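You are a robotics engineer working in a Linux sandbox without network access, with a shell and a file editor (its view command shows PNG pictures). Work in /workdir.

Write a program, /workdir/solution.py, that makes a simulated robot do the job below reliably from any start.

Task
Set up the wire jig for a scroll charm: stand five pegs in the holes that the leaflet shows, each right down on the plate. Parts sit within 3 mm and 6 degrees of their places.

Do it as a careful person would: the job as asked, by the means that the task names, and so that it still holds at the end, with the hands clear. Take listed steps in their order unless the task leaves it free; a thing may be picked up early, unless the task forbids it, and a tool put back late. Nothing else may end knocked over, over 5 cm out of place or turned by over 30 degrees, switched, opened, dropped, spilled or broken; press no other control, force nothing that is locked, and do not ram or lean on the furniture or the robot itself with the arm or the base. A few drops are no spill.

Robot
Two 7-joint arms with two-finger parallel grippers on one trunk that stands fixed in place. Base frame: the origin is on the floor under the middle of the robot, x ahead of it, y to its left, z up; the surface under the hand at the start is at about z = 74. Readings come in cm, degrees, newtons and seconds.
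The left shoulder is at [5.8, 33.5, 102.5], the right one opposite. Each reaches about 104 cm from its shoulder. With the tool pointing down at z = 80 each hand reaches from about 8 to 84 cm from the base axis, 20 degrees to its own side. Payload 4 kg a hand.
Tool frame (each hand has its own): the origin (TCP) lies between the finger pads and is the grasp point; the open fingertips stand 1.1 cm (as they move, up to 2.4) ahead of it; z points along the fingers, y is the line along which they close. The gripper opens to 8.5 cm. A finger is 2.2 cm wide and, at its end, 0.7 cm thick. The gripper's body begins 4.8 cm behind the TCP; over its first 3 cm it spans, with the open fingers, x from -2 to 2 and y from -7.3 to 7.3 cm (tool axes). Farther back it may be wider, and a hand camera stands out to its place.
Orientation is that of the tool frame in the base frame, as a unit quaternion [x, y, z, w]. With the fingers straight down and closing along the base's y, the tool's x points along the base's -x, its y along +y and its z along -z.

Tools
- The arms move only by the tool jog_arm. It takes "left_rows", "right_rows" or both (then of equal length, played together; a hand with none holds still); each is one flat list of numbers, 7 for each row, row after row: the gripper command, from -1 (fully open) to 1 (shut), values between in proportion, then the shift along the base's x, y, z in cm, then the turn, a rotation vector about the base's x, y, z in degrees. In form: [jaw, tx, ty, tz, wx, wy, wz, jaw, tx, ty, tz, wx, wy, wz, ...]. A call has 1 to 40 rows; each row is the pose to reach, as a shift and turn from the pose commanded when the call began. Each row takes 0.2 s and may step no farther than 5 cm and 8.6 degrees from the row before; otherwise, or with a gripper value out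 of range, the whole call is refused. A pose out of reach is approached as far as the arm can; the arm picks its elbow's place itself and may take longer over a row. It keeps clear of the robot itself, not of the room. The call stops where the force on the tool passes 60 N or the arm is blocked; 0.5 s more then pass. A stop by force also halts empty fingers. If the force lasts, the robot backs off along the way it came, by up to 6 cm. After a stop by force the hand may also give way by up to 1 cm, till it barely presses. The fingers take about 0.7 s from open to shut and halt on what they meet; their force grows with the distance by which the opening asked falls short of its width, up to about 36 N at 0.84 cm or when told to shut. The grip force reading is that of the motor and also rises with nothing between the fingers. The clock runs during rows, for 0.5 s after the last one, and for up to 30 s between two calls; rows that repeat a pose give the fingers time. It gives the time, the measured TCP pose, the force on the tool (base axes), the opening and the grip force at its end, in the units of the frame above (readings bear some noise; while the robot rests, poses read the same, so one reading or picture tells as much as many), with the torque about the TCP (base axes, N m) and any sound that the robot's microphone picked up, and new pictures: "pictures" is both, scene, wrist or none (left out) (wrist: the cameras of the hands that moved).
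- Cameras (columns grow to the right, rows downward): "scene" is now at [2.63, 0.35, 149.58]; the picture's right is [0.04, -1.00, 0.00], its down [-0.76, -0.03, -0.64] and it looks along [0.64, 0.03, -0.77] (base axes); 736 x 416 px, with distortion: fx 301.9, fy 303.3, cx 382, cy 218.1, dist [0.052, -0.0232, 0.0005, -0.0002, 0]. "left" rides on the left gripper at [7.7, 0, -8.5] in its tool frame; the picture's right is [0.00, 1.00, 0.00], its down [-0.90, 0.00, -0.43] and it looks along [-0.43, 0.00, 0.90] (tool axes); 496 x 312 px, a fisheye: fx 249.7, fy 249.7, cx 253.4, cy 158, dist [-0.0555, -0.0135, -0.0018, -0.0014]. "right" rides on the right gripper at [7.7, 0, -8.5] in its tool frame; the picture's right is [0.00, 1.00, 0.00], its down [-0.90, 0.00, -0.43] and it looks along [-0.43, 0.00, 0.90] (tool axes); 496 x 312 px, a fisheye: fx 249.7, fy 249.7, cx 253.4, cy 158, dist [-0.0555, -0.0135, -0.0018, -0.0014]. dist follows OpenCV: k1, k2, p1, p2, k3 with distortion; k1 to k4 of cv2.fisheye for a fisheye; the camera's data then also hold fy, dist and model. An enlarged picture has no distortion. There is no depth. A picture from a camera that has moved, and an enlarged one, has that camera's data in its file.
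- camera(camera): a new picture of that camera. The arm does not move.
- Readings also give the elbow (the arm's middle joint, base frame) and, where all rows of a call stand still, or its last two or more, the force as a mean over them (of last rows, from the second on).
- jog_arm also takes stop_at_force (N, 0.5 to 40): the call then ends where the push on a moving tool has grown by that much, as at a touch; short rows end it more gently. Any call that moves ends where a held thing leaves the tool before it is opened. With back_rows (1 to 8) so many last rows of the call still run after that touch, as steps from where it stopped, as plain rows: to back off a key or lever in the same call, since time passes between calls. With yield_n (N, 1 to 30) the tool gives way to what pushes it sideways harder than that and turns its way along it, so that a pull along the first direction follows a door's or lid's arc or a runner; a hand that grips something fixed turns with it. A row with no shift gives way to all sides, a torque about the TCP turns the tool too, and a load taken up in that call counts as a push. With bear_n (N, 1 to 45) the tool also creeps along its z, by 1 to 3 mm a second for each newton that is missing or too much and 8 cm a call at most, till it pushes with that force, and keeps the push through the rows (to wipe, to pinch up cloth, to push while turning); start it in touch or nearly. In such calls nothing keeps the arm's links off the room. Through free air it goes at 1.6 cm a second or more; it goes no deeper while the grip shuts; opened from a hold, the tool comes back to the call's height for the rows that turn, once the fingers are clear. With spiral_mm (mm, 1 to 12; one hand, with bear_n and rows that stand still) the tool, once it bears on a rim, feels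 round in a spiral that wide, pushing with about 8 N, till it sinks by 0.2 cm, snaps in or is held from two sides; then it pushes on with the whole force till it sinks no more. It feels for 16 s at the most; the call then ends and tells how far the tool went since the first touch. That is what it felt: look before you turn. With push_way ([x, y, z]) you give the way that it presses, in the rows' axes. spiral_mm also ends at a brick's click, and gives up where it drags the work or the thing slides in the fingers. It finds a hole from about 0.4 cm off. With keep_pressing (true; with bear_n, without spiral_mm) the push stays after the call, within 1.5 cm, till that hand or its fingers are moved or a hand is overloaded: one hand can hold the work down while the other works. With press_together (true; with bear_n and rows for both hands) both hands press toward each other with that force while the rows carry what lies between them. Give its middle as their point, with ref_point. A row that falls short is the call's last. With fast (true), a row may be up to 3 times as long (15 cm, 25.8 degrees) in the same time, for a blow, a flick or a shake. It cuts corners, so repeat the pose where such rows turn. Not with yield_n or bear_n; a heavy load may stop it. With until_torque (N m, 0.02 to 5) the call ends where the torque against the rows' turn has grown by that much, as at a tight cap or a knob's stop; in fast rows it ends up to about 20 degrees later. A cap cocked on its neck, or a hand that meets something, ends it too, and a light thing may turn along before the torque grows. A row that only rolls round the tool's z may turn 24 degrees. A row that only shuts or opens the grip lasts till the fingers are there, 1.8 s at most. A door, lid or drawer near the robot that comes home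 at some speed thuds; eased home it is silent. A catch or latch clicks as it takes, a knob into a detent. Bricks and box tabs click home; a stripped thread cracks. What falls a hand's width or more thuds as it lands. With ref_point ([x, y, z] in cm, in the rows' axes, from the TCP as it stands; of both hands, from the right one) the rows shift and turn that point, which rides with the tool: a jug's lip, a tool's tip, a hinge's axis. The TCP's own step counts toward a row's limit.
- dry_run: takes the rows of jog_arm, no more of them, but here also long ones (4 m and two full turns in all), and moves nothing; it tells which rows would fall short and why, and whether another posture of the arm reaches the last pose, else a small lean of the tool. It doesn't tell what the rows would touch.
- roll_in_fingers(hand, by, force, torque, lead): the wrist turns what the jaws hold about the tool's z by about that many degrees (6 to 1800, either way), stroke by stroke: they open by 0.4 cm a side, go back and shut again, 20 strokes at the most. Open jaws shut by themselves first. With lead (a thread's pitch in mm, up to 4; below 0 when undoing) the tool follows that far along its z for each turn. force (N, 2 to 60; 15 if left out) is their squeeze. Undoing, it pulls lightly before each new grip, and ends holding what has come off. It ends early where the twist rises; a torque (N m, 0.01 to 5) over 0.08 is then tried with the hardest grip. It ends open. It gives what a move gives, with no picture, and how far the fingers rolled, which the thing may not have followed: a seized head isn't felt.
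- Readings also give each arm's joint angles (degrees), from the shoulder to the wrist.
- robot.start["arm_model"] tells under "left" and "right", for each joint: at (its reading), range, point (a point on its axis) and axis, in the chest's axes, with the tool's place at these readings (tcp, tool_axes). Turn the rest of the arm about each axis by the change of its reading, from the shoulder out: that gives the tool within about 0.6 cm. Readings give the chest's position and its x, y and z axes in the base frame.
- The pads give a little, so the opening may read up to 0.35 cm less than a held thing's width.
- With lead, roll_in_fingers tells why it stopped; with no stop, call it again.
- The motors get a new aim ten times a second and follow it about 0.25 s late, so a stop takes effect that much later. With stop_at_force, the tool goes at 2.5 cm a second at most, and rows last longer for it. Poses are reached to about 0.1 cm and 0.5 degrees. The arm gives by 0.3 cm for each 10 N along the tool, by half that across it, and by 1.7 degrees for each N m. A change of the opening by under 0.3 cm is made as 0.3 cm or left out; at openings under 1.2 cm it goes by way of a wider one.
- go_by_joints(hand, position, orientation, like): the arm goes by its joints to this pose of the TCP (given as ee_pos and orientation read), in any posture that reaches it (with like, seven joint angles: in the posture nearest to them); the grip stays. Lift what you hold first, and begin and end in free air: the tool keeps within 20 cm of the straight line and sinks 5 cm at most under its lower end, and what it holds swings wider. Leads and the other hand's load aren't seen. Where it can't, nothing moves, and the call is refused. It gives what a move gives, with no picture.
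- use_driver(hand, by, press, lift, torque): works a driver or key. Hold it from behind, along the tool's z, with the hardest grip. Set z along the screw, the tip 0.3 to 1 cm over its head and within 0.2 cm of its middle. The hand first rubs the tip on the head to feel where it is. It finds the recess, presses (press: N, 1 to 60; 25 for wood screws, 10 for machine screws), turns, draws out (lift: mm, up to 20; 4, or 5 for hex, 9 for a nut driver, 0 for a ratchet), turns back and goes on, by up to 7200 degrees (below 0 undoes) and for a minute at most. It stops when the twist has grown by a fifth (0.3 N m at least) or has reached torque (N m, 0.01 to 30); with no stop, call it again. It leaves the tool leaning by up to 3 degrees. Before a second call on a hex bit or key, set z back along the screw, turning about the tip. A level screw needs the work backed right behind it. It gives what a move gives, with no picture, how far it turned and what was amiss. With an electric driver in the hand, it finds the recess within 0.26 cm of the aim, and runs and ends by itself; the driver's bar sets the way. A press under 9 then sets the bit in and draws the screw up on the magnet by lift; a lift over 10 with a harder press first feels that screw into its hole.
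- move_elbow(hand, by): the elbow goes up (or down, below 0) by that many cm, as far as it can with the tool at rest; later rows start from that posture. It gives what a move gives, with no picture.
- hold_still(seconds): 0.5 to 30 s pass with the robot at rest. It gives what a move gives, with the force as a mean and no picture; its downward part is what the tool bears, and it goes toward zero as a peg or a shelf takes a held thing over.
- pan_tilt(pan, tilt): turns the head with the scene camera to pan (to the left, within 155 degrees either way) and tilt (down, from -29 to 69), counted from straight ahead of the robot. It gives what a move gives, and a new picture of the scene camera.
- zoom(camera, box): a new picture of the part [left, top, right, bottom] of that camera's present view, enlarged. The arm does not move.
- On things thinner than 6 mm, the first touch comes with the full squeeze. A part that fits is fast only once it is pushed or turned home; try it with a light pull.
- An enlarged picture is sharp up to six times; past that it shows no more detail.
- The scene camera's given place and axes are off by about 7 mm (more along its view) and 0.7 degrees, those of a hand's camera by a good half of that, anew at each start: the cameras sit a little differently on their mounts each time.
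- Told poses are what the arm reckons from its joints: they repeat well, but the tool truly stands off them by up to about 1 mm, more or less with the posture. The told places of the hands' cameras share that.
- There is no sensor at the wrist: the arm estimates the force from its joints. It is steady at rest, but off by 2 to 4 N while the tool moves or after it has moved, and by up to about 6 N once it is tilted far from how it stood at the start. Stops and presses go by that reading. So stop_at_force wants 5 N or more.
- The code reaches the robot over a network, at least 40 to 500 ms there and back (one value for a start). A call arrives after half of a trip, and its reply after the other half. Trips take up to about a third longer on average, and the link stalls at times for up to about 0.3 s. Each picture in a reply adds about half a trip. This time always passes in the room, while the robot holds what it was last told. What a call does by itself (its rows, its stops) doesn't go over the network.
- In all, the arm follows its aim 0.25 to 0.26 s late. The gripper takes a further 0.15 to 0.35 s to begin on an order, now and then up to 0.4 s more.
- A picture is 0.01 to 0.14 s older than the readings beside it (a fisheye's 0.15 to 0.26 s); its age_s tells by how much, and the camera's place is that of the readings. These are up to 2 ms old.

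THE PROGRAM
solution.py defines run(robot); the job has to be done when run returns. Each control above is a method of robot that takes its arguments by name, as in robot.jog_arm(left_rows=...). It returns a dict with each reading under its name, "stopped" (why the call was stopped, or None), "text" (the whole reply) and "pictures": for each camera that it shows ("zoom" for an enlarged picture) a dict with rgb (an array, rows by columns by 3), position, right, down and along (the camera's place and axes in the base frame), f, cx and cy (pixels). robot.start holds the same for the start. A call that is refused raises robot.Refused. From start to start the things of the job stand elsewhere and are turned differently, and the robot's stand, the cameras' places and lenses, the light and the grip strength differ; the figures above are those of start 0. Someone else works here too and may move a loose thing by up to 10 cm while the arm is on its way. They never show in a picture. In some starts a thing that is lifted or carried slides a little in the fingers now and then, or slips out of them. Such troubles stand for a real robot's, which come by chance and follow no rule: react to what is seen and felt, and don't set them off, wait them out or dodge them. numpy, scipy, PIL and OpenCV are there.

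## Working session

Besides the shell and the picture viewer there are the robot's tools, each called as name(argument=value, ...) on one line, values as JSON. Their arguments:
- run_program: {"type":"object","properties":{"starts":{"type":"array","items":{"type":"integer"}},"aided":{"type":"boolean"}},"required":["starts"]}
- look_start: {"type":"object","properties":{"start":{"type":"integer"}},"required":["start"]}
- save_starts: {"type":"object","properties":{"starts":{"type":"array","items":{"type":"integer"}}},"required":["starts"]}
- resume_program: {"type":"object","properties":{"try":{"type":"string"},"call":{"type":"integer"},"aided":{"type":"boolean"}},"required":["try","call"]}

Start 0 reads:
t: 0.0
left_ee_pos: [49.46, 22.6, 105.38]
left_orientation: [0.0, 1.0, 0.0, 0.001]
left_force: [0.0, 0.0, 0.0]
left_moment: [0.0, 0.0, 0.0]
left_finger_gap: 8.52
left_finger_force: 0.1
left_joint angles: [-24.9, 32.5, -66.2, 80.3, 29.5, 85.8, 140.2]
left_elbow: [25.68, 43.09, 138.3]
right_ee_pos: [49.5, -22.49, 99.71]
right_orientation: [0.0, 1.0, 0.0, 0.001]
right_force: [0.0, 0.0, 0.0]
right_moment: [0.0, 0.0, 0.0]
right_finger_gap: 8.52
right_finger_force: 0.0
right_joint angles: [-21.0, 31.4, -55.4, 87.9, 26.4, 74.6, 142.5]
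right_elbow: [25.71, -41.51, 138.7]
chest position: [0.01, -0.0, 102.5]
chest axes: [[1.0, -0.0004, 0.0], [0.0004, 1.0, 0.0], [0.0, 0.0, 1.0]]
head pan, tilt: [2.5, 49.9]
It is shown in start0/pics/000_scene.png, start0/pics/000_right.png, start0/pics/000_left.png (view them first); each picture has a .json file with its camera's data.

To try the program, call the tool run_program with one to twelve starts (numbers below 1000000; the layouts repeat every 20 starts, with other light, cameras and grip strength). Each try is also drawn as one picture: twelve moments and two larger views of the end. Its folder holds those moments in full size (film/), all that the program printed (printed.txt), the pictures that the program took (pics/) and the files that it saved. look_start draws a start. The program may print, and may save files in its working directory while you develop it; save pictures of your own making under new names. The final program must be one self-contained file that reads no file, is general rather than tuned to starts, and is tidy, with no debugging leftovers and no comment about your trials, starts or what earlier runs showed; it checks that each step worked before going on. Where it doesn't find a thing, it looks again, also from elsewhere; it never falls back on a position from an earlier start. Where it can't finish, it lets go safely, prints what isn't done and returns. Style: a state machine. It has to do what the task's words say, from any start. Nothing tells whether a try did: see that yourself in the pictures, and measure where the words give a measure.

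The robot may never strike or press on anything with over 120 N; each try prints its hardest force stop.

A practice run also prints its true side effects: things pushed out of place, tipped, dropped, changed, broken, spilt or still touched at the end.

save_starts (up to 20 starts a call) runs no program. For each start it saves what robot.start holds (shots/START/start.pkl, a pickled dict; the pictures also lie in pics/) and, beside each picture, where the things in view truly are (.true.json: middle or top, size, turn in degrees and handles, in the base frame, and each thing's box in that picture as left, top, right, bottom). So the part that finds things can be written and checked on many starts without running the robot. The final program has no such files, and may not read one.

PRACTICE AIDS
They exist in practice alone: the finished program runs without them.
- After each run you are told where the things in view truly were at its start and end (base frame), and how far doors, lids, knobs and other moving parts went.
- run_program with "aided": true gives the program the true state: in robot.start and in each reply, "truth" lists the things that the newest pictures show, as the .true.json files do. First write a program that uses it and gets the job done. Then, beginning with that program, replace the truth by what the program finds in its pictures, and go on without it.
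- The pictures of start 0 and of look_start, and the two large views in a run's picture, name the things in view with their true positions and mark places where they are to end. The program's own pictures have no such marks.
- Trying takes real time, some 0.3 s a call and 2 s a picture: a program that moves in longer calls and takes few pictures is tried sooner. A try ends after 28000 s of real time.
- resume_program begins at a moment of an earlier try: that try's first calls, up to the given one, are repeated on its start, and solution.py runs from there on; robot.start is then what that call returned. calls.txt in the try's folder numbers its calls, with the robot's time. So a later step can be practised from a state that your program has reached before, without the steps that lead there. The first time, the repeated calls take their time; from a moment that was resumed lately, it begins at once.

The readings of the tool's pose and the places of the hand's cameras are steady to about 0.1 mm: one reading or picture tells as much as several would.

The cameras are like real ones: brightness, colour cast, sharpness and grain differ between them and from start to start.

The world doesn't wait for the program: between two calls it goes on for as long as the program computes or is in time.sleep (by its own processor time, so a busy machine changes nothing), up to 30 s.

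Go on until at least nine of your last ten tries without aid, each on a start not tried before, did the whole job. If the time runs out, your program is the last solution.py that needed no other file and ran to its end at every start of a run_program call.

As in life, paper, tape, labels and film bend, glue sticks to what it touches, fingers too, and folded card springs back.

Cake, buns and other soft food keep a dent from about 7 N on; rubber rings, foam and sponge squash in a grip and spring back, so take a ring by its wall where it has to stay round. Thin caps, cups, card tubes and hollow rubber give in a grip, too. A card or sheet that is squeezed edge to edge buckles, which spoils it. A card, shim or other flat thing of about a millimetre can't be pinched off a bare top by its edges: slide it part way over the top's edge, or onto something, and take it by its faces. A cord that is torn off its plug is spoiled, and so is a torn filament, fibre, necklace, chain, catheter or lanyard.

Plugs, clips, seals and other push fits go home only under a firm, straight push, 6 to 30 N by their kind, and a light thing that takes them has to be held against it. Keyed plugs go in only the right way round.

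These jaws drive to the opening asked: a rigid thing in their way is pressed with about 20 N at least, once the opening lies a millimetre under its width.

```bash
cd /workdir; ls -laR . | head -50; for f in start0/pics/*.json; do echo $f; cat $f; echo; done; nproc; free -g; python3 -c "import cv2, scipy, numpy; print(cv2.__version__, scipy.__version__, numpy.__version__)"
```

```text
.:
total 16
drwxr-xr-x  4 agent agent 4096 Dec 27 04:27 .
drwxr-xr-x 22 root  root  4096 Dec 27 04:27 ..
drwxr-xr-x  2 agent agent 4096 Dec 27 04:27 pics
drwxr-xr-x  3 agent agent 4096 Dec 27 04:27 start0

./pics:
total 8
drwxr-xr-x 2 agent agent 4096 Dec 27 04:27 .
drwxr-xr-x 4 agent agent 4096 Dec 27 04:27 ..

./start0:
total 12
drwxr-xr-x 3 agent agent 4096 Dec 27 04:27 .
drwxr-xr-x 4 agent agent 4096 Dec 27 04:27 ..
drwxr-xr-x 2 agent agent 4096 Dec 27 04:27 pics

./start0/pics:
total 832
drwxr-xr-x 2 agent agent   4096 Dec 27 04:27 .
drwxr-xr-x 3 agent agent   4096 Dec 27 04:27 ..
-rw-r--r-- 1 agent agent    271 Jan  1  1970 000_left.json
-rw-r--r-- 1 agent agent 201758 Jan  1  1970 000_left.png
-rw-r--r-- 1 agent agent    274 Jan  1  1970 000_right.json
-rw-r--r-- 1 agent agent 212887 Jan  1  1970 000_right.png
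-rw-r--r-- 1 agent agent    272 Jan  1  1970 000_scene.json
-rw-r--r-- 1 agent agent 410653 Jan  1  1970 000_scene.png
start0/pics/000_left.json
{"position": [41.78, 22.58, 113.93], "right": [-0.0003, 1.0, -0.0013], "down": [0.9023, 0.0008, 0.431], "along": [0.431, -0.001, -0.9023], "f": 249.7, "cx": 253.4, "cy": 158.0, "fy": 249.7, "dist": [-0.0555, -0.0135, -0.0018, -0.0014], "model": "fisheye", "age_s": 0.194}
start0/pics/000_right.json
{"position": [41.75, -22.46, 108.13], "right": [-0.0007, 1.0, -0.0009], "down": [0.9025, 0.001, 0.4307], "along": [0.4307, -0.0006, -0.9025], "f": 249.7, "cx": 253.4, "cy": 158.0, "fy": 249.7, "dist": [-0.0555, -0.0135, -0.0018, -0.0014], "model": "fisheye", "age_s": 0.244}
start0/pics/000_scene.json
{"position": [2.63, 0.35, 149.58], "right": [0.0426, -0.9991, 0.0], "down": [-0.7645, -0.0326, -0.6438], "along": [0.6432, 0.0274, -0.7652], "f": 301.9, "cx": 382.0, "cy": 218.1, "fy": 303.3, "dist": [0.052, -0.0232, 0.0005, -0.0002, 0], "model": "radial", "age_s": 0.049}
2
               total        used        free      shared  buff/cache   available
Mem:               3           0           3           0           0           3
Swap:              0           0           0
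4.12.0 1.16.1 2.3.5
```

View /workdir/start0/pics/000_scene.png

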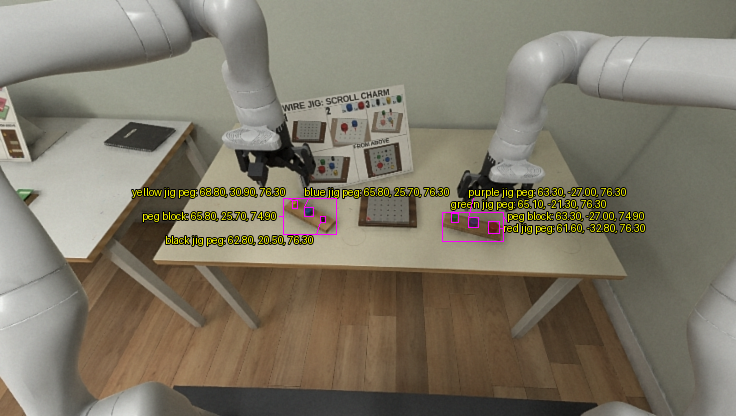

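View /workdir/start0/pics/000_right.png

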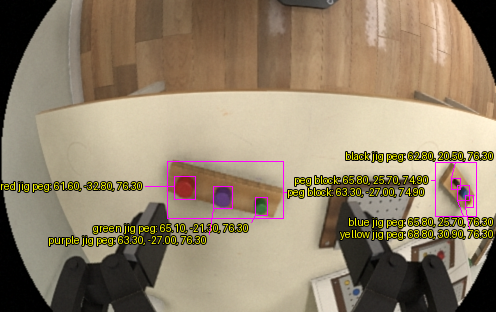

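View /workdir/start0/pics/000_left.png

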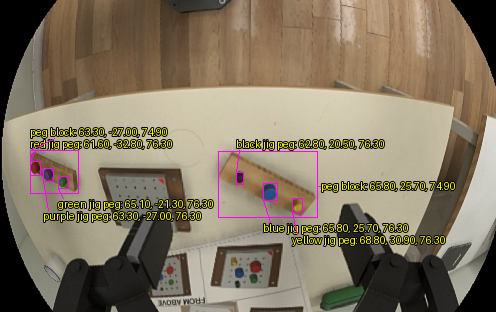

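save_starts(starts=[0,1,2,3,4,5,6,7,8,9,10,11,12,13,14,15,16,17,18,19])

```text
shots/0: start.pkl, pics/000_scene.true.json, pics/000_right.true.json, pics/000_left.true.json
shots/1: start.pkl, pics/000_scene.true.json, pics/000_right.true.json, pics/000_left.true.json
shots/2: start.pkl, pics/000_scene.true.json, pics/000_right.true.json, pics/000_left.true.json
shots/3: start.pkl, pics/000_scene.true.json, pics/000_right.true.json, pics/000_left.true.json
shots/4: start.pkl, pics/000_scene.true.json, pics/000_right.true.json, pics/000_left.true.json
shots/5: start.pkl, pics/000_scene.true.json, pics/000_right.true.json, pics/000_left.true.json
shots/6: start.pkl, pics/000_scene.true.json, pics/000_right.true.json, pics/000_left.true.json
shots/7: start.pkl, pics/000_scene.true.json, pics/000_right.true.json, pics/000_left.true.json
shots/8: start.pkl, pics/000_scene.true.json, pics/000_right.true.json, pics/000_left.true.json
shots/9: start.pkl, pics/000_scene.true.json, pics/000_right.true.json, pics/000_left.true.json
shots/10: start.pkl, pics/000_scene.true.json, pics/000_right.true.json, pics/000_left.true.json
shots/11: start.pkl, pics/000_scene.true.json, pics/000_right.true.json, pics/000_left.true.json
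shots/12: start.pkl, pics/000_scene.true.json, pics/000_right.true.json, pics/000_left.true.json
shots/13: start.pkl, pics/000_scene.true.json, pics/000_right.true.json, pics/000_left.true.json
shots/14: start.pkl, pics/000_scene.true.json, pics/000_right.true.json, pics/000_left.true.json
shots/15: start.pkl, pics/000_scene.true.json, pics/000_right.true.json, pics/000_left.true.json
shots/16: start.pkl, pics/000_scene.true.json, pics/000_right.true.json, pics/000_left.true.json
shots/17: start.pkl, pics/000_scene.true.json, pics/000_right.true.json, pics/000_left.true.json
shots/18: start.pkl, pics/000_scene.true.json, pics/000_right.true.json, pics/000_left.true.json
shots/19: start.pkl, pics/000_scene.true.json, pics/000_right.true.json, pics/000_left.true.json
```

look_start(start=1)

```text
t: 0.0
left_ee_pos: [44.3, 12.46, 105.94]
left_orientation: [-0.001, 1.0, 0.0, 0.0]
left_force: [0.0, 0.0, 0.0]
left_moment: [0.0, 0.0, 0.0]
left_finger_gap: 8.52
left_finger_force: 0.0
left_joint angles: [1.2, 21.8, -39.6, 82.2, 13.9, 80.9, 138.9]
left_elbow: [21.3, 33.41, 141.7]
right_ee_pos: [42.93, -16.49, 107.47]
right_orientation: [0.0, 1.0, 0.0, 0.0]
right_force: [0.0, 0.0, 0.0]
right_moment: [0.0, 0.0, 0.0]
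right_finger_gap: 8.52
right_finger_force: 0.1
right_joint angles: [-8.5, 17.9, -44.6, 85.2, 12.6, 82.0, 143.5]
right_elbow: [18.29, -35.59, 142.7]
chest position: [-0.01, 0.01, 102.48]
chest axes: [[1.0, 0.0, 0.0], [0.0, 1.0, 0.0], [0.0, 0.0, 1.0]]
head pan, tilt: [-7.6, 50.1]
pictures: runs/002_start1/pics/000_scene.png, runs/002_start1/pics/000_right.png, runs/002_start1/pics/000_left.png
```

```bash
cd /workdir; ls -R shots/0 runs; cat shots/0/pics/000_scene.true.json; echo; python3 -c "
import pickle
d=pickle.load(open('shots/0/start.pkl','rb'))
for k,v in d.items():
    if k=='pictures':
        for kk,vv in v.items():
            print(kk,{a:(b if a!='rgb' else b.shape) for a,b in vv.items()})
    else: print(k, repr(v))
"
```

```text
runs:
002_start1

runs/002_start1:
pics

runs/002_start1/pics:
000_left.json
000_left.png
000_right.json
000_right.png
000_scene.json
000_scene.png

shots/0:
pics
start.pkl

shots/0/pics:
000_left.json
000_left.png
000_left.true.json
000_right.json
000_right.png
000_right.true.json
000_scene.json
000_scene.png
000_scene.true.json
{"time_s": 0.0, "things": [{"name": "red jig peg", "centre": [61.6, -32.8, 76.3], "size": [3.0, 3.0, 3.0], "yaw": -107.0, "tilt": 0, "foot_top_z": [74.7, 77.8], "box": [488, 221, 499, 233]}, {"name": "blue jig peg", "centre": [65.8, 25.7, 76.3], "size": [2.4, 2.4, 3.0], "yaw": -120.0, "tilt": 0, "foot_top_z": [74.7, 77.8], "box": [304, 207, 313, 216]}, {"name": "green jig peg", "centre": [65.1, -21.3, 76.3], "size": [2.0, 2.0, 3.0], "yaw": -107.0, "tilt": 0, "foot_top_z": [74.7, 77.8], "box": [451, 213, 458, 222]}, {"name": "yellow jig peg", "centre": [68.8, 30.9, 76.3], "size": [1.6, 1.6, 3.0], "yaw": -120.0, "tilt": 0, "foot_top_z": [74.7, 77.8], "box": [292, 200, 297, 208]}, {"name": "black jig peg", "centre":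 [62.8, 20.5, 76.3], "size": [1.3, 1.3, 3.0], "yaw": -120.0, "tilt": 0, "foot_top_z": [74.7, 77.8], "box": [320, 216, 325, 222]}, {"name": "purple jig peg", "centre": [63.3, -27.0, 76.3], "size": [2.7, 2.7, 3.0], "yaw": -107.0, "tilt": 0, "foot_top_z": [74.7, 77.8], "box": [468, 217, 478, 227]}, {"name": "peg block", "centre": [63.3, -27.0, 74.9], "size": [18.0, 5.0, 1.8], "yaw": -107.0, "tilt": 0, "foot_top_z": [74.0, 75.8], "box": [442, 212, 503, 241]}, {"name": "peg block", "centre": [65.8, 25.7, 74.9], "size": [18.0, 5.0, 1.8], "yaw": -120.0, "tilt": 0, "foot_top_z": [74.0, 75.8], "box": [283, 198, 336, 234]}]}
stopped None
text 't: 0.0\nleft_ee_pos: [49.46, 22.6, 105.38]\nleft_orientation: [0.0, 1.0, 0.0, 0.001]\nleft_force: [0.0, 0.0, 0.0]\nleft_moment: [0.0, 0.0, 0.0]\nleft_finger_gap: 8.52\nleft_finger_force: 0.1\nleft_joint angles: [-24.9, 32.5, -66.2, 80.3, 29.5, 85.8, 140.2]\nleft_elbow: [25.68, 43.09, 138.3]\nright_ee_pos: [49.5, -22.49, 99.71]\nright_orientation: [0.0, 1.0, 0.0, 0.001]\nright_force: [0.0, 0.0, 0.0]\nright_moment: [0.0, 0.0, 0.0]\nright_finger_gap: 8.52\nright_finger_force: 0.0\nright_joint angles: [-21.0, 31.4, -55.4, 87.9, 26.4, 74.6, 142.5]\nright_elbow: [25.71, -41.51, 138.7]\nchest position: [0.01, -0.0, 102.5]\nchest axes: [[1.0, -0.0004, 0.0], [0.0004, 1.0, 0.0], [0.0, 0.0, 1.0]]\nhead pan, tilt: [2.5, 49.9]'
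t 0.0
left_ee_pos [49.46, 22.6, 105.38]
left_orientation [0.0, 1.0, 0.0, 0.001]
left_force [0.0, 0.0, 0.0]
left_moment [0.0, 0.0, 0.0]
left_finger_gap 8.52
left_finger_force 0.1
left_joint angles [-24.9, 32.5, -66.2, 80.3, 29.5, 85.8, 140.2]
left_elbow [25.68, 43.09, 138.3]
right_ee_pos [49.5, -22.49, 99.71]
right_orientation [0.0, 1.0, 0.0, 0.001]
right_force [0.0, 0.0, 0.0]
right_moment [0.0, 0.0, 0.0]
right_finger_gap 8.52
right_finger_force 0.0
right_joint angles [-21.0, 31.4, -55.4, 87.9, 26.4, 74.6, 142.5]
right_elbow [25.71, -41.51, 138.7]
chest position [0.01, -0.0, 102.5]
chest axes [[1.0, -0.0004, 0.0], [0.0004, 1.0, 0.0], [0.0, 0.0, 1.0]]
head pan, tilt [2.5, 49.9]
scene {'position': array([  2.63,   0.35, 149.58]), 'right': array([ 0.0426, -0.9991,  0.    ]), 'down': array([-0.7645, -0.0326, -0.6438]), 'along': array([ 0.6432,  0.0274, -0.7652]), 'f': 301.9, 'cx': 382.0, 'cy': 218.1, 'fy': 303.3, 'dist': array([ 0.052 , -0.0232,  0.0005, -0.0002,  0.    ]), 'model': 'radial', 'age_s': 0.049, 'rgb': (416, 736, 3)}
right {'position': array([ 41.75, -22.46, 108.13]), 'right': array([-7.e-04,  1.e+00, -9.e-04]), 'down': array([0.9025, 0.001 , 0.4307]), 'along': array([ 4.307e-01, -6.000e-04, -9.025e-01]), 'f': 249.7, 'cx': 253.4, 'cy': 158.0, 'fy': 249.7, 'dist': array([-0.0555, -0.0135, -0.0018, -0.0014]), 'model': 'fisheye', 'age_s': 0.244, 'rgb': (312, 496, 3)}
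left {'position': array([ 41.78,  22.58, 113.93]), 'right': array([-3.0e-04,  1.0e+00, -1.3e-03]), 'down': array([9.023e-01, 8.000e-04, 4.310e-01]), 'along': array([ 0.431 , -0.001 , -0.9023]), 'f': 249.7, 'cx': 253.4, 'cy': 158.0, 'fy': 249.7, 'dist': array([-0.0555, -0.0135, -0.0018, -0.0014]), 'model': 'fisheye', 'age_s': 0.194, 'rgb': (312, 496, 3)}
arm_model {'left': {'at': [-24.93, 32.51, -66.19, 80.26, 29.54, 85.84, 140.21], 'range': [[-175.0, 175.0], [-126.0, 126.0], [-175.0, 175.0], [2.0, 145.0], [-175.0, 175.0], [-117.0, 117.0], [-175.0, 175.0]], 'point': [[6.0, 33.0, -12.84], [5.77, 33.49, 0.0], [15.76, 38.83, 17.74], [25.67, 43.16, 35.8], [41.32, 29.42, 34.63], [49.43, 22.65, 33.87], [49.44, 22.62, 17.13]], 'axis': [[0.0, 0.0, -1.0], [-0.4216, 0.9068, 0.0], [0.4873, 0.2266, 0.8433], [0.5295, 0.6913, -0.4917], [0.7668, -0.6379, -0.0712], [0.6396, 0.7687, 0.0002], [0.0011, -0.0007, -1.0]], 'slides': [False, False, False, False, False, False, False], 'tcp': [49.45, 22.61, 2.92], 'tool_axes': [[-1.0, -0.0005, -0.0011], [-0.0005, 1.0, -0.0007], [0.0011, -0.0007, -1.0]]}, 'right': {'at': [-21.03, 31.36, -55.42, 87.92, 26.41, 74.64, 142.5], 'range': [[-175.0, 175.0], [-126.0, 126.0], [-175.0, 175.0], [2.0, 145.0], [-175.0, 175.0], [-117.0, 117.0], [-175.0, 175.0]], 'point': [[6.0, -33.0, -12.84], [5.81, -33.5, 0.0], [15.8, -38.03, 17.96], [25.73, -41.46, 36.2], [41.39, -28.71, 30.97], [49.48, -22.48, 28.17], [49.48, -22.46, 11.42]], 'axis': [[0.0, 0.0, 1.0], [0.3588, 0.9334, 0.0], [-0.4858, 0.1867, -0.8539], [-0.4526, 0.782, 0.4285], [-0.7649, -0.5874, 0.2642], [-0.6092, 0.793, -0.0006], [-0.0009, 0.0001, 1.0]], 'slides': [False, False, False, False, False, False, False], 'tcp': [49.5, -22.46, -2.78], 'tool_axes': [[-1.0, -0.0006, -0.0009], [-0.0006, 1.0, 0.0], [0.0009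, -0.0001, -1.0]]}}
```

View /workdir/runs/002_start1/pics/000_scene.png

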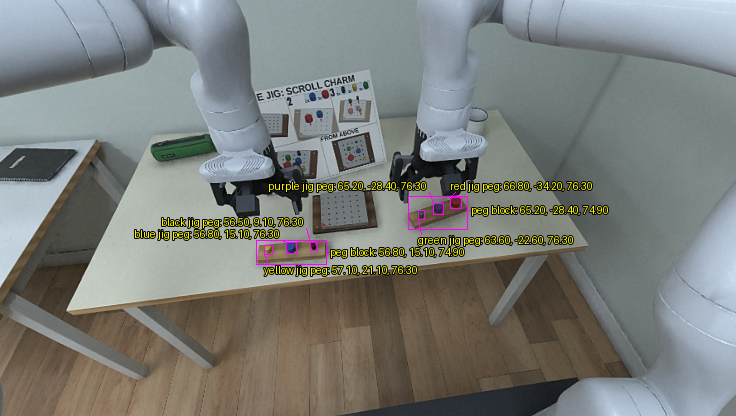

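```bash
cd /workdir; python3 -c "
import pickle,json,cv2,numpy as np
ims=[]
for s in range(20):
    d=pickle.load(open(f'shots/{s}/start.pkl','rb'))
    th={}
    for c in ['scene','left','right']:
        for t in json.load(open(f'shots/{s}/pics/000_{c}.true.json'))['things']:
            th[(t['name'],tuple(t['centre']))]=t
    print(s,d['left_ee_pos'],d['right_ee_pos'],d['head pan, tilt'],d['chest position'],d['pictures']['scene']['position'], d['pictures']['left']['f'],d['pictures']['right']['f'])
    for t in th.values(): print('    ',t['name'],t['centre'],t['size'],t['yaw'])
    im=d['pictures']['scene']['rgb'][40:300,130:630].copy()
    cv2.putText(im,str(s),(5,20),0,0.7,(255,255,0),2)
    ims.append(im)
for k in range(2):
    M=np.vstack([np.hstack(ims[k*10+i*3:k*10+i*3+3]) for i in range(3)])
    cv2.imwrite(f'pics/mont{k}.png',M[...,::-1])
" | head -190
```

```text
0 [49.46, 22.6, 105.38] [49.5, -22.49, 99.71] [2.5, 49.9] [0.01, -0.0, 102.5] [  2.63   0.35 149.58] 249.7 249.7
     red jig peg [61.6, -32.8, 76.3] [3.0, 3.0, 3.0] -107.0
     blue jig peg [65.8, 25.7, 76.3] [2.4, 2.4, 3.0] -120.0
     green jig peg [65.1, -21.3, 76.3] [2.0, 2.0, 3.0] -107.0
     yellow jig peg [68.8, 30.9, 76.3] [1.6, 1.6, 3.0] -120.0
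     black jig peg [62.8, 20.5, 76.3] [1.3, 1.3, 3.0] -120.0
     purple jig peg [63.3, -27.0, 76.3] [2.7, 2.7, 3.0] -107.0
     peg block [63.3, -27.0, 74.9] [18.0, 5.0, 1.8] -107.0
     peg block [65.8, 25.7, 74.9] [18.0, 5.0, 1.8] -120.0
1 [44.3, 12.46, 105.94] [42.93, -16.49, 107.47] [-7.6, 50.1] [-0.01, 0.01, 102.48] [  2.54  -1.09 149.55] 249.7 249.7
     red jig peg [66.8, -34.2, 76.3] [3.0, 3.0, 3.0] -75.0
     blue jig peg [56.8, 15.1, 76.3] [2.4, 2.4, 3.0] -93.0
     green jig peg [63.6, -22.6, 76.3] [2.0, 2.0, 3.0] -75.0
     yellow jig peg [57.1, 21.1, 76.3] [1.6, 1.6, 3.0] -93.0
     black jig peg [56.5, 9.1, 76.3] [1.3, 1.3, 3.0] -93.0
     peg block [56.8, 15.1, 74.9] [18.0, 5.0, 1.8] -93.0
     purple jig peg [65.2, -28.4, 76.3] [2.7, 2.7, 3.0] -75.0
     peg block [65.2, -28.4, 74.9] [18.0, 5.0, 1.8] -75.0
2 [50.64, 19.71, 102.27] [42.48, -17.55, 108.4] [-1.6, 48.0] [0.01, -0.0, 102.5] [  2.83  -0.23 149.86] 249.7 249.7
     red jig peg [72.9, -27.4, 76.3] [3.0, 3.0, 3.0] -84.0
     blue jig peg [61.5, 22.4, 76.3] [2.4, 2.4, 3.0] -92.0
     green jig peg [71.6, -15.4, 76.3] [2.0, 2.0, 3.0] -84.0
     yellow jig peg [61.7, 28.4, 76.3] [1.6, 1.6, 3.0] -92.0
     black jig peg [61.3, 16.4, 76.3] [1.3, 1.3, 3.0] -92.0
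     peg block [61.5, 22.4, 74.9] [18.0, 5.0, 1.8] -92.0
     purple jig peg [72.3, -21.4, 76.3] [2.7, 2.7, 3.0] -84.0
     peg block [72.3, -21.4, 74.9] [18.0, 5.0, 1.8] -84.0
3 [49.61, 22.21, 100.17] [51.13, -18.48, 102.36] [-11.1, 38.5] [-0.01, 0.0, 102.47] [  3.46  -1.77 151.33] 249.7 249.7
     red jig peg [58.6, -26.2, 76.3] [3.0, 3.0, 3.0] -81.0
     blue jig peg [66.5, 21.8, 76.3] [2.4, 2.4, 3.0] -124.0
     green jig peg [56.7, -14.4, 76.3] [2.0, 2.0, 3.0] -81.0
     yellow jig peg [69.9, 26.8, 76.3] [1.6, 1.6, 3.0] -124.0
     black jig peg [63.2, 16.8, 76.3] [1.3, 1.3, 3.0] -124.0
     purple jig peg [57.6, -20.3, 76.3] [2.7, 2.7, 3.0] -81.0
     peg block [57.6, -20.3, 74.9] [18.0, 5.0, 1.8] -81.0
     peg block [66.5, 21.8, 74.9] [18.0, 5.0, 1.8] -124.0
4 [48.07, 25.32, 101.91] [51.02, -18.95, 101.28] [-5.4, 52.4] [0.02, 0.0, 102.47] [  2.76  -0.78 148.68] 249.7 249.7
     red jig peg [56.0, -26.4, 76.3] [3.0, 3.0, 3.0] -107.0
     blue jig peg [58.2, 26.4, 76.3] [2.4, 2.4, 3.0] -116.0
     green jig peg [59.5, -14.9, 76.3] [2.0, 2.0, 3.0] -107.0
     yellow jig peg [60.8, 31.8, 76.3] [1.6, 1.6, 3.0] -116.0
     black jig peg [55.5, 21.0, 76.3] [1.3, 1.3, 3.0] -116.0
     purple jig peg [57.7, -20.6, 76.3] [2.7, 2.7, 3.0] -107.0
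     peg block [57.7, -20.6, 74.9] [18.0, 5.0, 1.8] -107.0
     peg block [58.2, 26.4, 74.9] [18.0, 5.0, 1.8] -116.0
5 [43.68, 14.27, 107.14] [49.14, -23.3, 100.57] [2.1, 49.0] [0.0, 0.01, 102.49] [  2.72   0.31 149.71] 249.7 249.7
     red jig peg [72.3, -32.3, 76.3] [3.0, 3.0, 3.0] -53.0
     blue jig peg [58.4, 19.1, 76.3] [2.4, 2.4, 3.0] -96.0
     green jig peg [65.1, -22.7, 76.3] [2.0, 2.0, 3.0] -53.0
     yellow jig peg [59.1, 25.1, 76.3] [1.6, 1.6, 3.0] -96.0
     black jig peg [57.7, 13.2, 76.3] [1.3, 1.3, 3.0] -96.0
     purple jig peg [68.7, -27.5, 76.3] [2.7, 2.7, 3.0] -53.0
     peg block [68.7, -27.5, 74.9] [18.0, 5.0, 1.8] -53.0
     peg block [58.4, 19.1, 74.9] [18.0, 5.0, 1.8] -96.0
6 [47.5, 26.39, 103.97] [42.48, -17.5, 106.53] [0.7, 48.2] [-0.01, -0.01, 102.48] [2.8000e+00 1.1000e-01 1.4983e+02] 249.7 249.7
     red jig peg [70.0, -27.2, 76.3] [3.0, 3.0, 3.0] -100.0
     blue jig peg [60.2, 25.5, 76.3] [2.4, 2.4, 3.0] -82.0
     green jig peg [72.0, -15.4, 76.3] [2.0, 2.0, 3.0] -100.0
     yellow jig peg [59.4, 31.4, 76.3] [1.6, 1.6, 3.0] -82.0
     black jig peg [61.0, 19.5, 76.3] [1.3, 1.3, 3.0] -82.0
     peg block [60.2, 25.5, 74.9] [18.0, 5.0, 1.8] -82.0
     purple jig peg [71.0, -21.3, 76.3] [2.7, 2.7, 3.0] -100.0
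     peg block [71.0, -21.3, 74.9] [18.0, 5.0, 1.8] -100.0
7 [47.46, 26.47, 101.01] [52.88, -12.67, 101.68] [-19.7, 46.3] [-0.02, -0.01, 102.48] [  2.48  -2.89 150.1 ] 249.7 249.7
     red jig peg [64.5, -28.9, 76.3] [3.0, 3.0, 3.0] -53.0
     blue jig peg [66.5, 26.3, 76.3] [2.4, 2.4, 3.0] -109.0
     green jig peg [57.3, -19.3, 76.3] [2.0, 2.0, 3.0] -53.0
     yellow jig peg [68.5, 32.0, 76.3] [1.6, 1.6, 3.0] -109.0
     black jig peg [64.6, 20.6, 76.3] [1.3, 1.3, 3.0] -109.0
     purple jig peg [60.9, -24.1, 76.3] [2.7, 2.7, 3.0] -53.0
     peg block [60.9, -24.1, 74.9] [18.0, 5.0, 1.8] -53.0
     peg block [66.5, 26.3, 74.9] [18.0, 5.0, 1.8] -109.0
8 [48.84, 23.86, 106.69] [44.87, -10.26, 103.85] [-0.9, 47.6] [0.0, -0.01, 102.47] [ 2.8700e+00 -1.3000e-01  1.4993e+02] 249.7 249.7
     red jig peg [71.3, -30.9, 76.3] [3.0, 3.0, 3.0] -87.0
     blue jig peg [66.2, 28.2, 76.3] [2.4, 2.4, 3.0] -120.0
     green jig peg [70.5, -18.9, 76.3] [2.0, 2.0, 3.0] -87.0
     yellow jig peg [69.2, 33.4, 76.3] [1.6, 1.6, 3.0] -120.0
     black jig peg [63.2, 23.0, 76.3] [1.3, 1.3, 3.0] -120.0
     peg block [66.2, 28.2, 74.9] [18.0, 5.0, 1.8] -120.0
     purple jig peg [70.9, -24.9, 76.3] [2.7, 2.7, 3.0] -87.0
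     peg block [70.9, -24.9, 74.9] [18.0, 5.0, 1.8] -87.0
9 [48.27, 25.02, 104.97] [52.7, -12.96, 101.1] [5.6, 49.8] [-0.0, -0.01, 102.48] [  2.61   0.81 149.6 ] 249.7 249.7
     red jig peg [58.4, -23.4, 76.3] [3.0, 3.0, 3.0] -87.0
     blue jig peg [62.8, 21.0, 76.3] [2.4, 2.4, 3.0] -57.0
     green jig peg [57.8, -11.4, 76.3] [2.0, 2.0, 3.0] -87.0
     yellow jig peg [59.5, 26.1, 76.3] [1.6, 1.6, 3.0] -57.0
     black jig peg [66.1, 16.0, 76.3] [1.3, 1.3, 3.0] -57.0
     purple jig peg [58.1, -17.4, 76.3] [2.7, 2.7, 3.0] -87.0
     peg block [58.1, -17.4, 74.9] [18.0, 5.0, 1.8] -87.0
     peg block [62.8, 21.0, 74.9] [18.0, 5.0, 1.8] -57.0
10 [49.3, 22.89, 106.31] [43.42, -15.17, 105.25] [6.9, 51.0] [0.0, 0.01, 102.49] [  3.01   1.04 148.74] 249.7 249.7
     red jig peg [62.1, -20.6, 76.3] [3.0, 3.0, 3.0] -62.0
     blue jig peg [69.9, 25.8, 76.3] [2.4, 2.4, 3.0] -72.0
     green jig peg [56.5, -9.9, 76.3] [2.0, 2.0, 3.0] -62.0
     yellow jig peg [68.0, 31.5, 76.3] [1.6, 1.6, 3.0] -72.0
     black jig peg [71.7, 20.1, 76.3] [1.3, 1.3, 3.0] -72.0
     purple jig peg [59.3, -15.3, 76.3] [2.7, 2.7, 3.0] -62.0
     peg block [59.3, -15.3, 74.9] [18.0, 5.0, 1.8] -62.0
     peg block [69.9, 25.8, 74.9] [18.0, 5.0, 1.8] -72.0
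11 [41.74, 19.27, 107.64] [42.33, -17.97, 108.7] [-0.2, 48.4] [-0.0, 0.01, 102.5] [ 2.780e+00 -3.000e-02  1.498e+02] 249.7 249.7
     red jig peg [63.5, -27.9, 76.3] [3.0, 3.0, 3.0] -102.0
     blue jig peg [70.1, 20.8, 76.3] [2.4, 2.4, 3.0] -92.0
     green jig peg [65.9, -16.1, 76.3] [2.0, 2.0, 3.0] -102.0
     yellow jig peg [70.2, 26.8, 76.3] [1.6, 1.6, 3.0] -92.0
     black jig peg [69.9, 14.8, 76.3] [1.3, 1.3, 3.0] -92.0
     purple jig peg [64.7, -22.0, 76.3] [2.7, 2.7, 3.0] -102.0
     peg block [64.7, -22.0, 74.9] [18.0, 5.0, 1.8] -102.0
     peg block [70.1, 20.8, 74.9] [18.0, 5.0, 1.8] -92.0
12 [45.45, 29.93, 106.07] [42.64, -17.19, 106.81] [-5.1, 49.7] [0.0, 0.01, 102.47] [  2.62  -0.73 149.61] 249.7 249.7
     red jig peg [62.9, -27.8, 76.3] [3.0, 3.0, 3.0] -120.0
     blue jig peg [68.1, 26.9, 76.3] [2.4, 2.4, 3.0] -68.0
     green jig peg [69.0, -17.5, 76.3] [2.0, 2.0, 3.0] -120.0
     yellow jig peg [65.8, 32.4, 76.3] [1.6, 1.6, 3.0] -68.0
     black jig peg [70.4, 21.3, 76.3] [1.3, 1.3, 3.0] -68.0
     purple jig peg [66.0, -22.6, 76.3] [2.7, 2.7, 3.0] -120.0
     peg block [68.1, 26.9, 74.9] [18.0, 5.0, 1.8] -68.0
     peg block [66.0, -22.6, 74.9] [18.0, 5.0, 1.8] -120.0
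13 [49.17, 23.12, 103.92] [51.66, -16.93, 98.84] [3.2, 50.5] [0.01, 0.01, 102.48] [  2.55   0.45 149.49] 249.7 249.7
     red jig peg [61.3, -32.6, 76.3] [3.0, 3.0, 3.0] -83.0
     blue jig peg [60.7, 23.7, 76.3] [2.4, 2.4, 3.0] -80.0
     green jig peg [59.9, -20.6, 76.3] [2.0, 2.0, 3.0] -83.0
     yellow jig peg [59.6, 29.6, 76.3] [1.6, 1.6, 3.0] -80.0
     black jig peg [61.8, 17.8, 76.3] [1.3, 1.3, 3.0] -80.0
     purple jig peg [60.6, -26.6, 76.3] [2.7, 2.7, 3.0] -83.0
     peg block [60.6, -26.6, 74.9] [18.0, 5.0, 1.8] -83.0
     peg block [60.7, 23.7, 74.9] [18.0, 5.0, 1.8] -80.0
14 [51.08, 18.52, 101.13] [42.87, -16.55, 107.43] [-4.0, 50.8] [-0.01, 0.0, 102.47] [  2.52  -0.57 149.45] 249.7 249.7
     red jig peg [62.8, -31.0, 76.3] [3.0, 3.0, 3.0] -111.0
     blue jig peg [58.8, 22.7, 76.3] [2.4, 2.4, 3.0] -122.0
     green jig peg [67.1, -19.8, 76.3] [2.0, 2.0, 3.0] -111.0
     yellow jig peg [62.0, 27.8, 76.3] [1.6, 1.6, 3.0] -122.0
     black jig peg [55.6, 17.6, 76.3] [1.3, 1.3, 3.0] -122.0
     peg block [58.8, 22.7, 74.9] [18.0, 5.0, 1.8] -122.0
     purple jig peg [65.0, -25.4, 76.3] [2.7, 2.7, 3.0] -111.0
     peg block [65.0, -25.4, 74.9] [18.0, 5.0, 1.8] -111.0
     leaflet [90.0, 5.9, 87.3] [42.0, 19.3, 26.5] -92.0
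15 [45.68, 29.38, 107.9] [52.58, -13.7, 102.7] [6.9, 49.6] [0.02, 0.01, 102.46] [  2.61   0.99 149.62] 249.7 249.7
     red jig peg [67.0, -27.6, 76.3] [3.0, 3.0, 3.0] -82.0
     blue jig peg [67.2, 28.7, 76.3] [2.4, 2.4, 3.0] -78.0
     green jig peg [65.3, -15.7, 76.3] [2.0, 2.0, 3.0] -82.0
     yellow jig peg [65.9, 34.5, 76.3] [1.6, 1.6, 3.0] -78.0
     black jig peg [68.4, 22.8, 76.3] [1.3, 1.3, 3.0] -78.0
     purple jig peg [66.1, -21.6, 76.3] [2.7, 2.7, 3.0] -82.0
     peg block [66.1, -21.6, 74.9] [18.0, 5.0, 1.8] -82.0
     peg block [67.2, 28.7, 74.9] [18.0, 5.0, 1.8] -78.0
16 [47.85, 25.77, 103.63] [51.36, -17.72, 99.76] [-0.4, 47.7] [0.01, -0.0, 102.49] [ 2.850e+00 -6.000e-02  1.499e+02] 249.7 249.7
     red jig peg [68.9, -24.7, 76.3] [3.0, 3.0, 3.0] -53.0
     blue jig peg [73.2, 23.9, 76.3] [2.4, 2.4, 3.0] -97.0
     green jig peg [61.8, -15.1, 76.3] [2.0, 2.0, 3.0] -53.0
     yellow jig peg [73.9, 29.8, 76.3] [1.6, 1.6, 3.0] -97.0
     black jig peg [72.4, 17.9, 76.3] [1.3, 1.3, 3.0] -97.0
     purple jig peg [65.3, -19.9, 76.3] [2.7, 2.7, 3.0] -53.0
     peg block [65.3, -19.9, 74.9] [18.0, 5.0, 1.8] -53.0
     peg block [73.2, 23.9, 74.9] [18.0, 5.0, 1.8] -97.0
17 [50.14, 20.91, 99.53] [43.75, -14.14, 106.43] [-6.2, 50.7] [0.04, 0.01, 102.48] [  2.5   -0.89 149.46] 249.7 249.7
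     red jig peg [60.2, -28.0, 76.3] [3.0, 3.0, 3.0] -110.0
     blue jig peg [66.8, 27.2, 76.3] [2.4, 2.4, 3.0] -110.0
     green jig peg [64.4, -16.7, 76.3] [2.0, 2.0, 3.0] -110.0
     yellow jig peg [68.9, 32.9, 76.3] [1.6, 1.6, 3.0] -110.0
     black jig peg [64.8, 21.6, 76.3] [1.3, 1.3, 3.0] -110.0
     peg block [66.8, 27.2, 74.9] [18.0, 5.0, 1.8] -110.0
     purple jig peg [62.3, -22.4, 76.3] [2.7, 2.7, 3.0] -110.0
     peg block [62.3, -22.4, 74.9] [18.0, 5.0, 1.8] -110.0
18 [49.99, 21.24, 101.99] [49.54, -22.32, 99.83] [0.1, 47.5] [0.0, -0.01, 102.47] [2.8700e+00 2.0000e-02 1.4992e+02] 249.7 249.7
     red jig peg [72.2, -31.1, 76.3] [3.0, 3.0, 3.0] -57.0
     blue jig peg [70.6, 26.1, 76.3] [2.4, 2.4, 3.0] -70.0
     green jig peg [65.7, -21.0, 76.3] [2.0, 2.0, 3.0] -57.0
     yellow jig peg [68.6, 31.7, 76.3] [1.6, 1.6, 3.0] -70.0
     black jig peg [72.6, 20.4, 76.3] [1.3, 1.3, 3.0] -70.0
     purple jig peg [68.9, -26.1, 76.3] [2.7, 2.7, 3.0] -57.0
     peg block [68.9, -26.1, 74.9] [18.0, 5.0, 1.8] -57.0
     peg block [70.6, 26.1, 74.9] [18.0, 5.0, 1.8] -70.0
19 [54.26, 31.42, 98.34] [44.53, -11.27, 105.26] [-2.5, 49.7] [0.0, 0.0, 102.49] [  2.65  -0.37 149.61] 249.7 249.7
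     red jig peg [59.8, -22.3, 76.3] [3.0, 3.0, 3.0] -84.0
     blue jig peg [62.0, 20.4, 76.3] [2.4, 2.4, 3.0] -127.0
     green jig peg [58.7, -10.4, 76.3] [2.0, 2.0, 3.0] -84.0
     yellow jig peg [65.6, 25.1, 76.3] [1.6, 1.6, 3.0] -127.0
     black jig peg [58.4, 15.6, 76.3] [1.3, 1.3, 3.0] -127.0
     peg block [62.0, 20.4, 74.9] [18.0, 5.0, 1.8] -127.0
     purple jig peg [59.2, -16.4, 76.3] [2.7, 2.7, 3.0] -84.0
     peg block [59.2, -16.4, 74.9] [18.0, 5.0, 1.8] -84.0
```

View /workdir/pics/mont0.png

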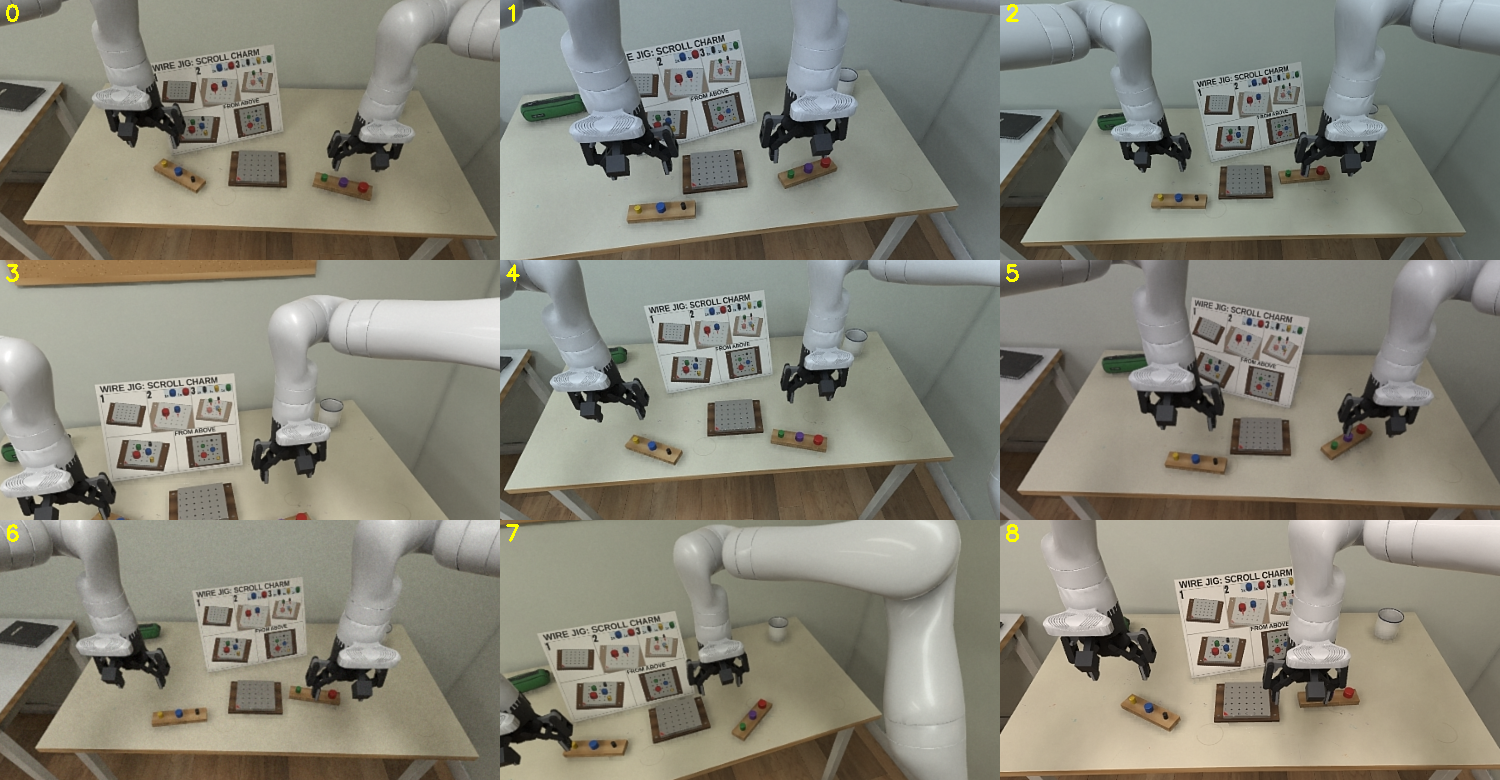

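View /workdir/pics/mont1.png

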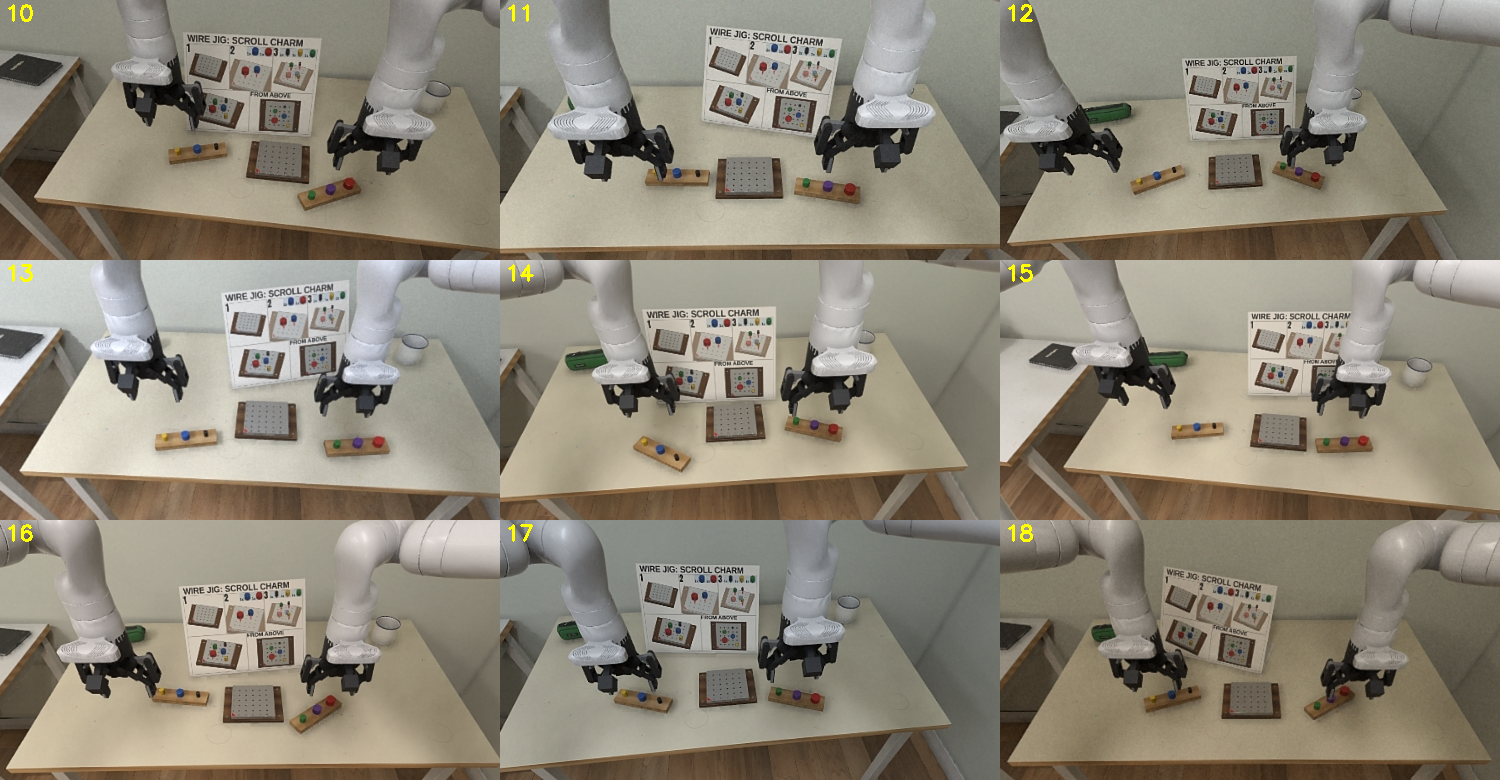

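```bash
cd /workdir; cat > solution.py <<'EOF'
import numpy as np, cv2, pickle
from scipy.spatial.transform import Rotation as Rot

def proj(p, X):
    R=np.array([p['right'],p['down'],p['along']])
    c=(np.array(X)-p['position'])@R.T
    return np.array([p['cx']+p['f']*c[0]/c[2], p['cy']+p['f']*c[1]/c[2]])

def rows(d, w=(0,0,0), jaw=-1, n=None):
    d=np.array(d,float); w=np.array(w,float)
    n=n or int(max(np.linalg.norm(d)/4, np.linalg.norm(w)/8,1))+1
    return [float(v) for i in range(1,n+1) for v in [jaw,*(d*i/n),*(w*i/n)]]

def run(robot):
    s=robot.start
    print(s.get('truth'))
    L=np.array(s['left_ee_pos']); R=np.array(s['right_ee_pos'])
    r=robot.jog_arm(left_rows=rows(np.array([45,40,104])-L,n=10), right_rows=rows(np.array([45,-40,104])-R,n=10), pictures='both')
    print(r['text'])
    print(r.get('truth'))
    p=r['pictures']['scene']
    u=proj(p,[88,4,87])
    r=robot.zoom(camera='scene',box=[int(u[0]-100),int(u[1]-70),int(u[0]+100),int(u[1]+70)])
    print(r['text']); print({k:(v if k!='rgb' else v.shape) for k,v in r['pictures']['zoom'].items()})
    print(r.get('truth'))
    r=robot.zoom(camera='scene',box=[int(u[0]-60),int(u[1]-5),int(u[0]+60),int(u[1]+62)])
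    r=robot.zoom(camera='scene',box=[int(u[0]-60),int(u[1]-55),int(u[0]+60),int(u[1]+12)])
    u=proj(p,[66,0,76])
    r=robot.zoom(camera='scene',box=[int(u[0]-60),int(u[1]-35),int(u[0]+60),int(u[1]+35)])
    print(r.get('truth'))
    r=robot.jog_arm(right_rows=rows([20,40,-12]), pictures='both')
    print(r['text']); print(r.get('truth'))
    r=robot.zoom(camera='right',box=[150,60,350,200])
    print(r['text']); print({k:(v if k!='rgb' else v.shape) for k,v in r['pictures']['zoom'].items()})
    r=robot.jog_arm(right_rows=rows([0,-21,-6]), pictures='both')
    r=robot.zoom(camera='right',box=[150,100,350,240])
EOF
```

```text
(no output)
```

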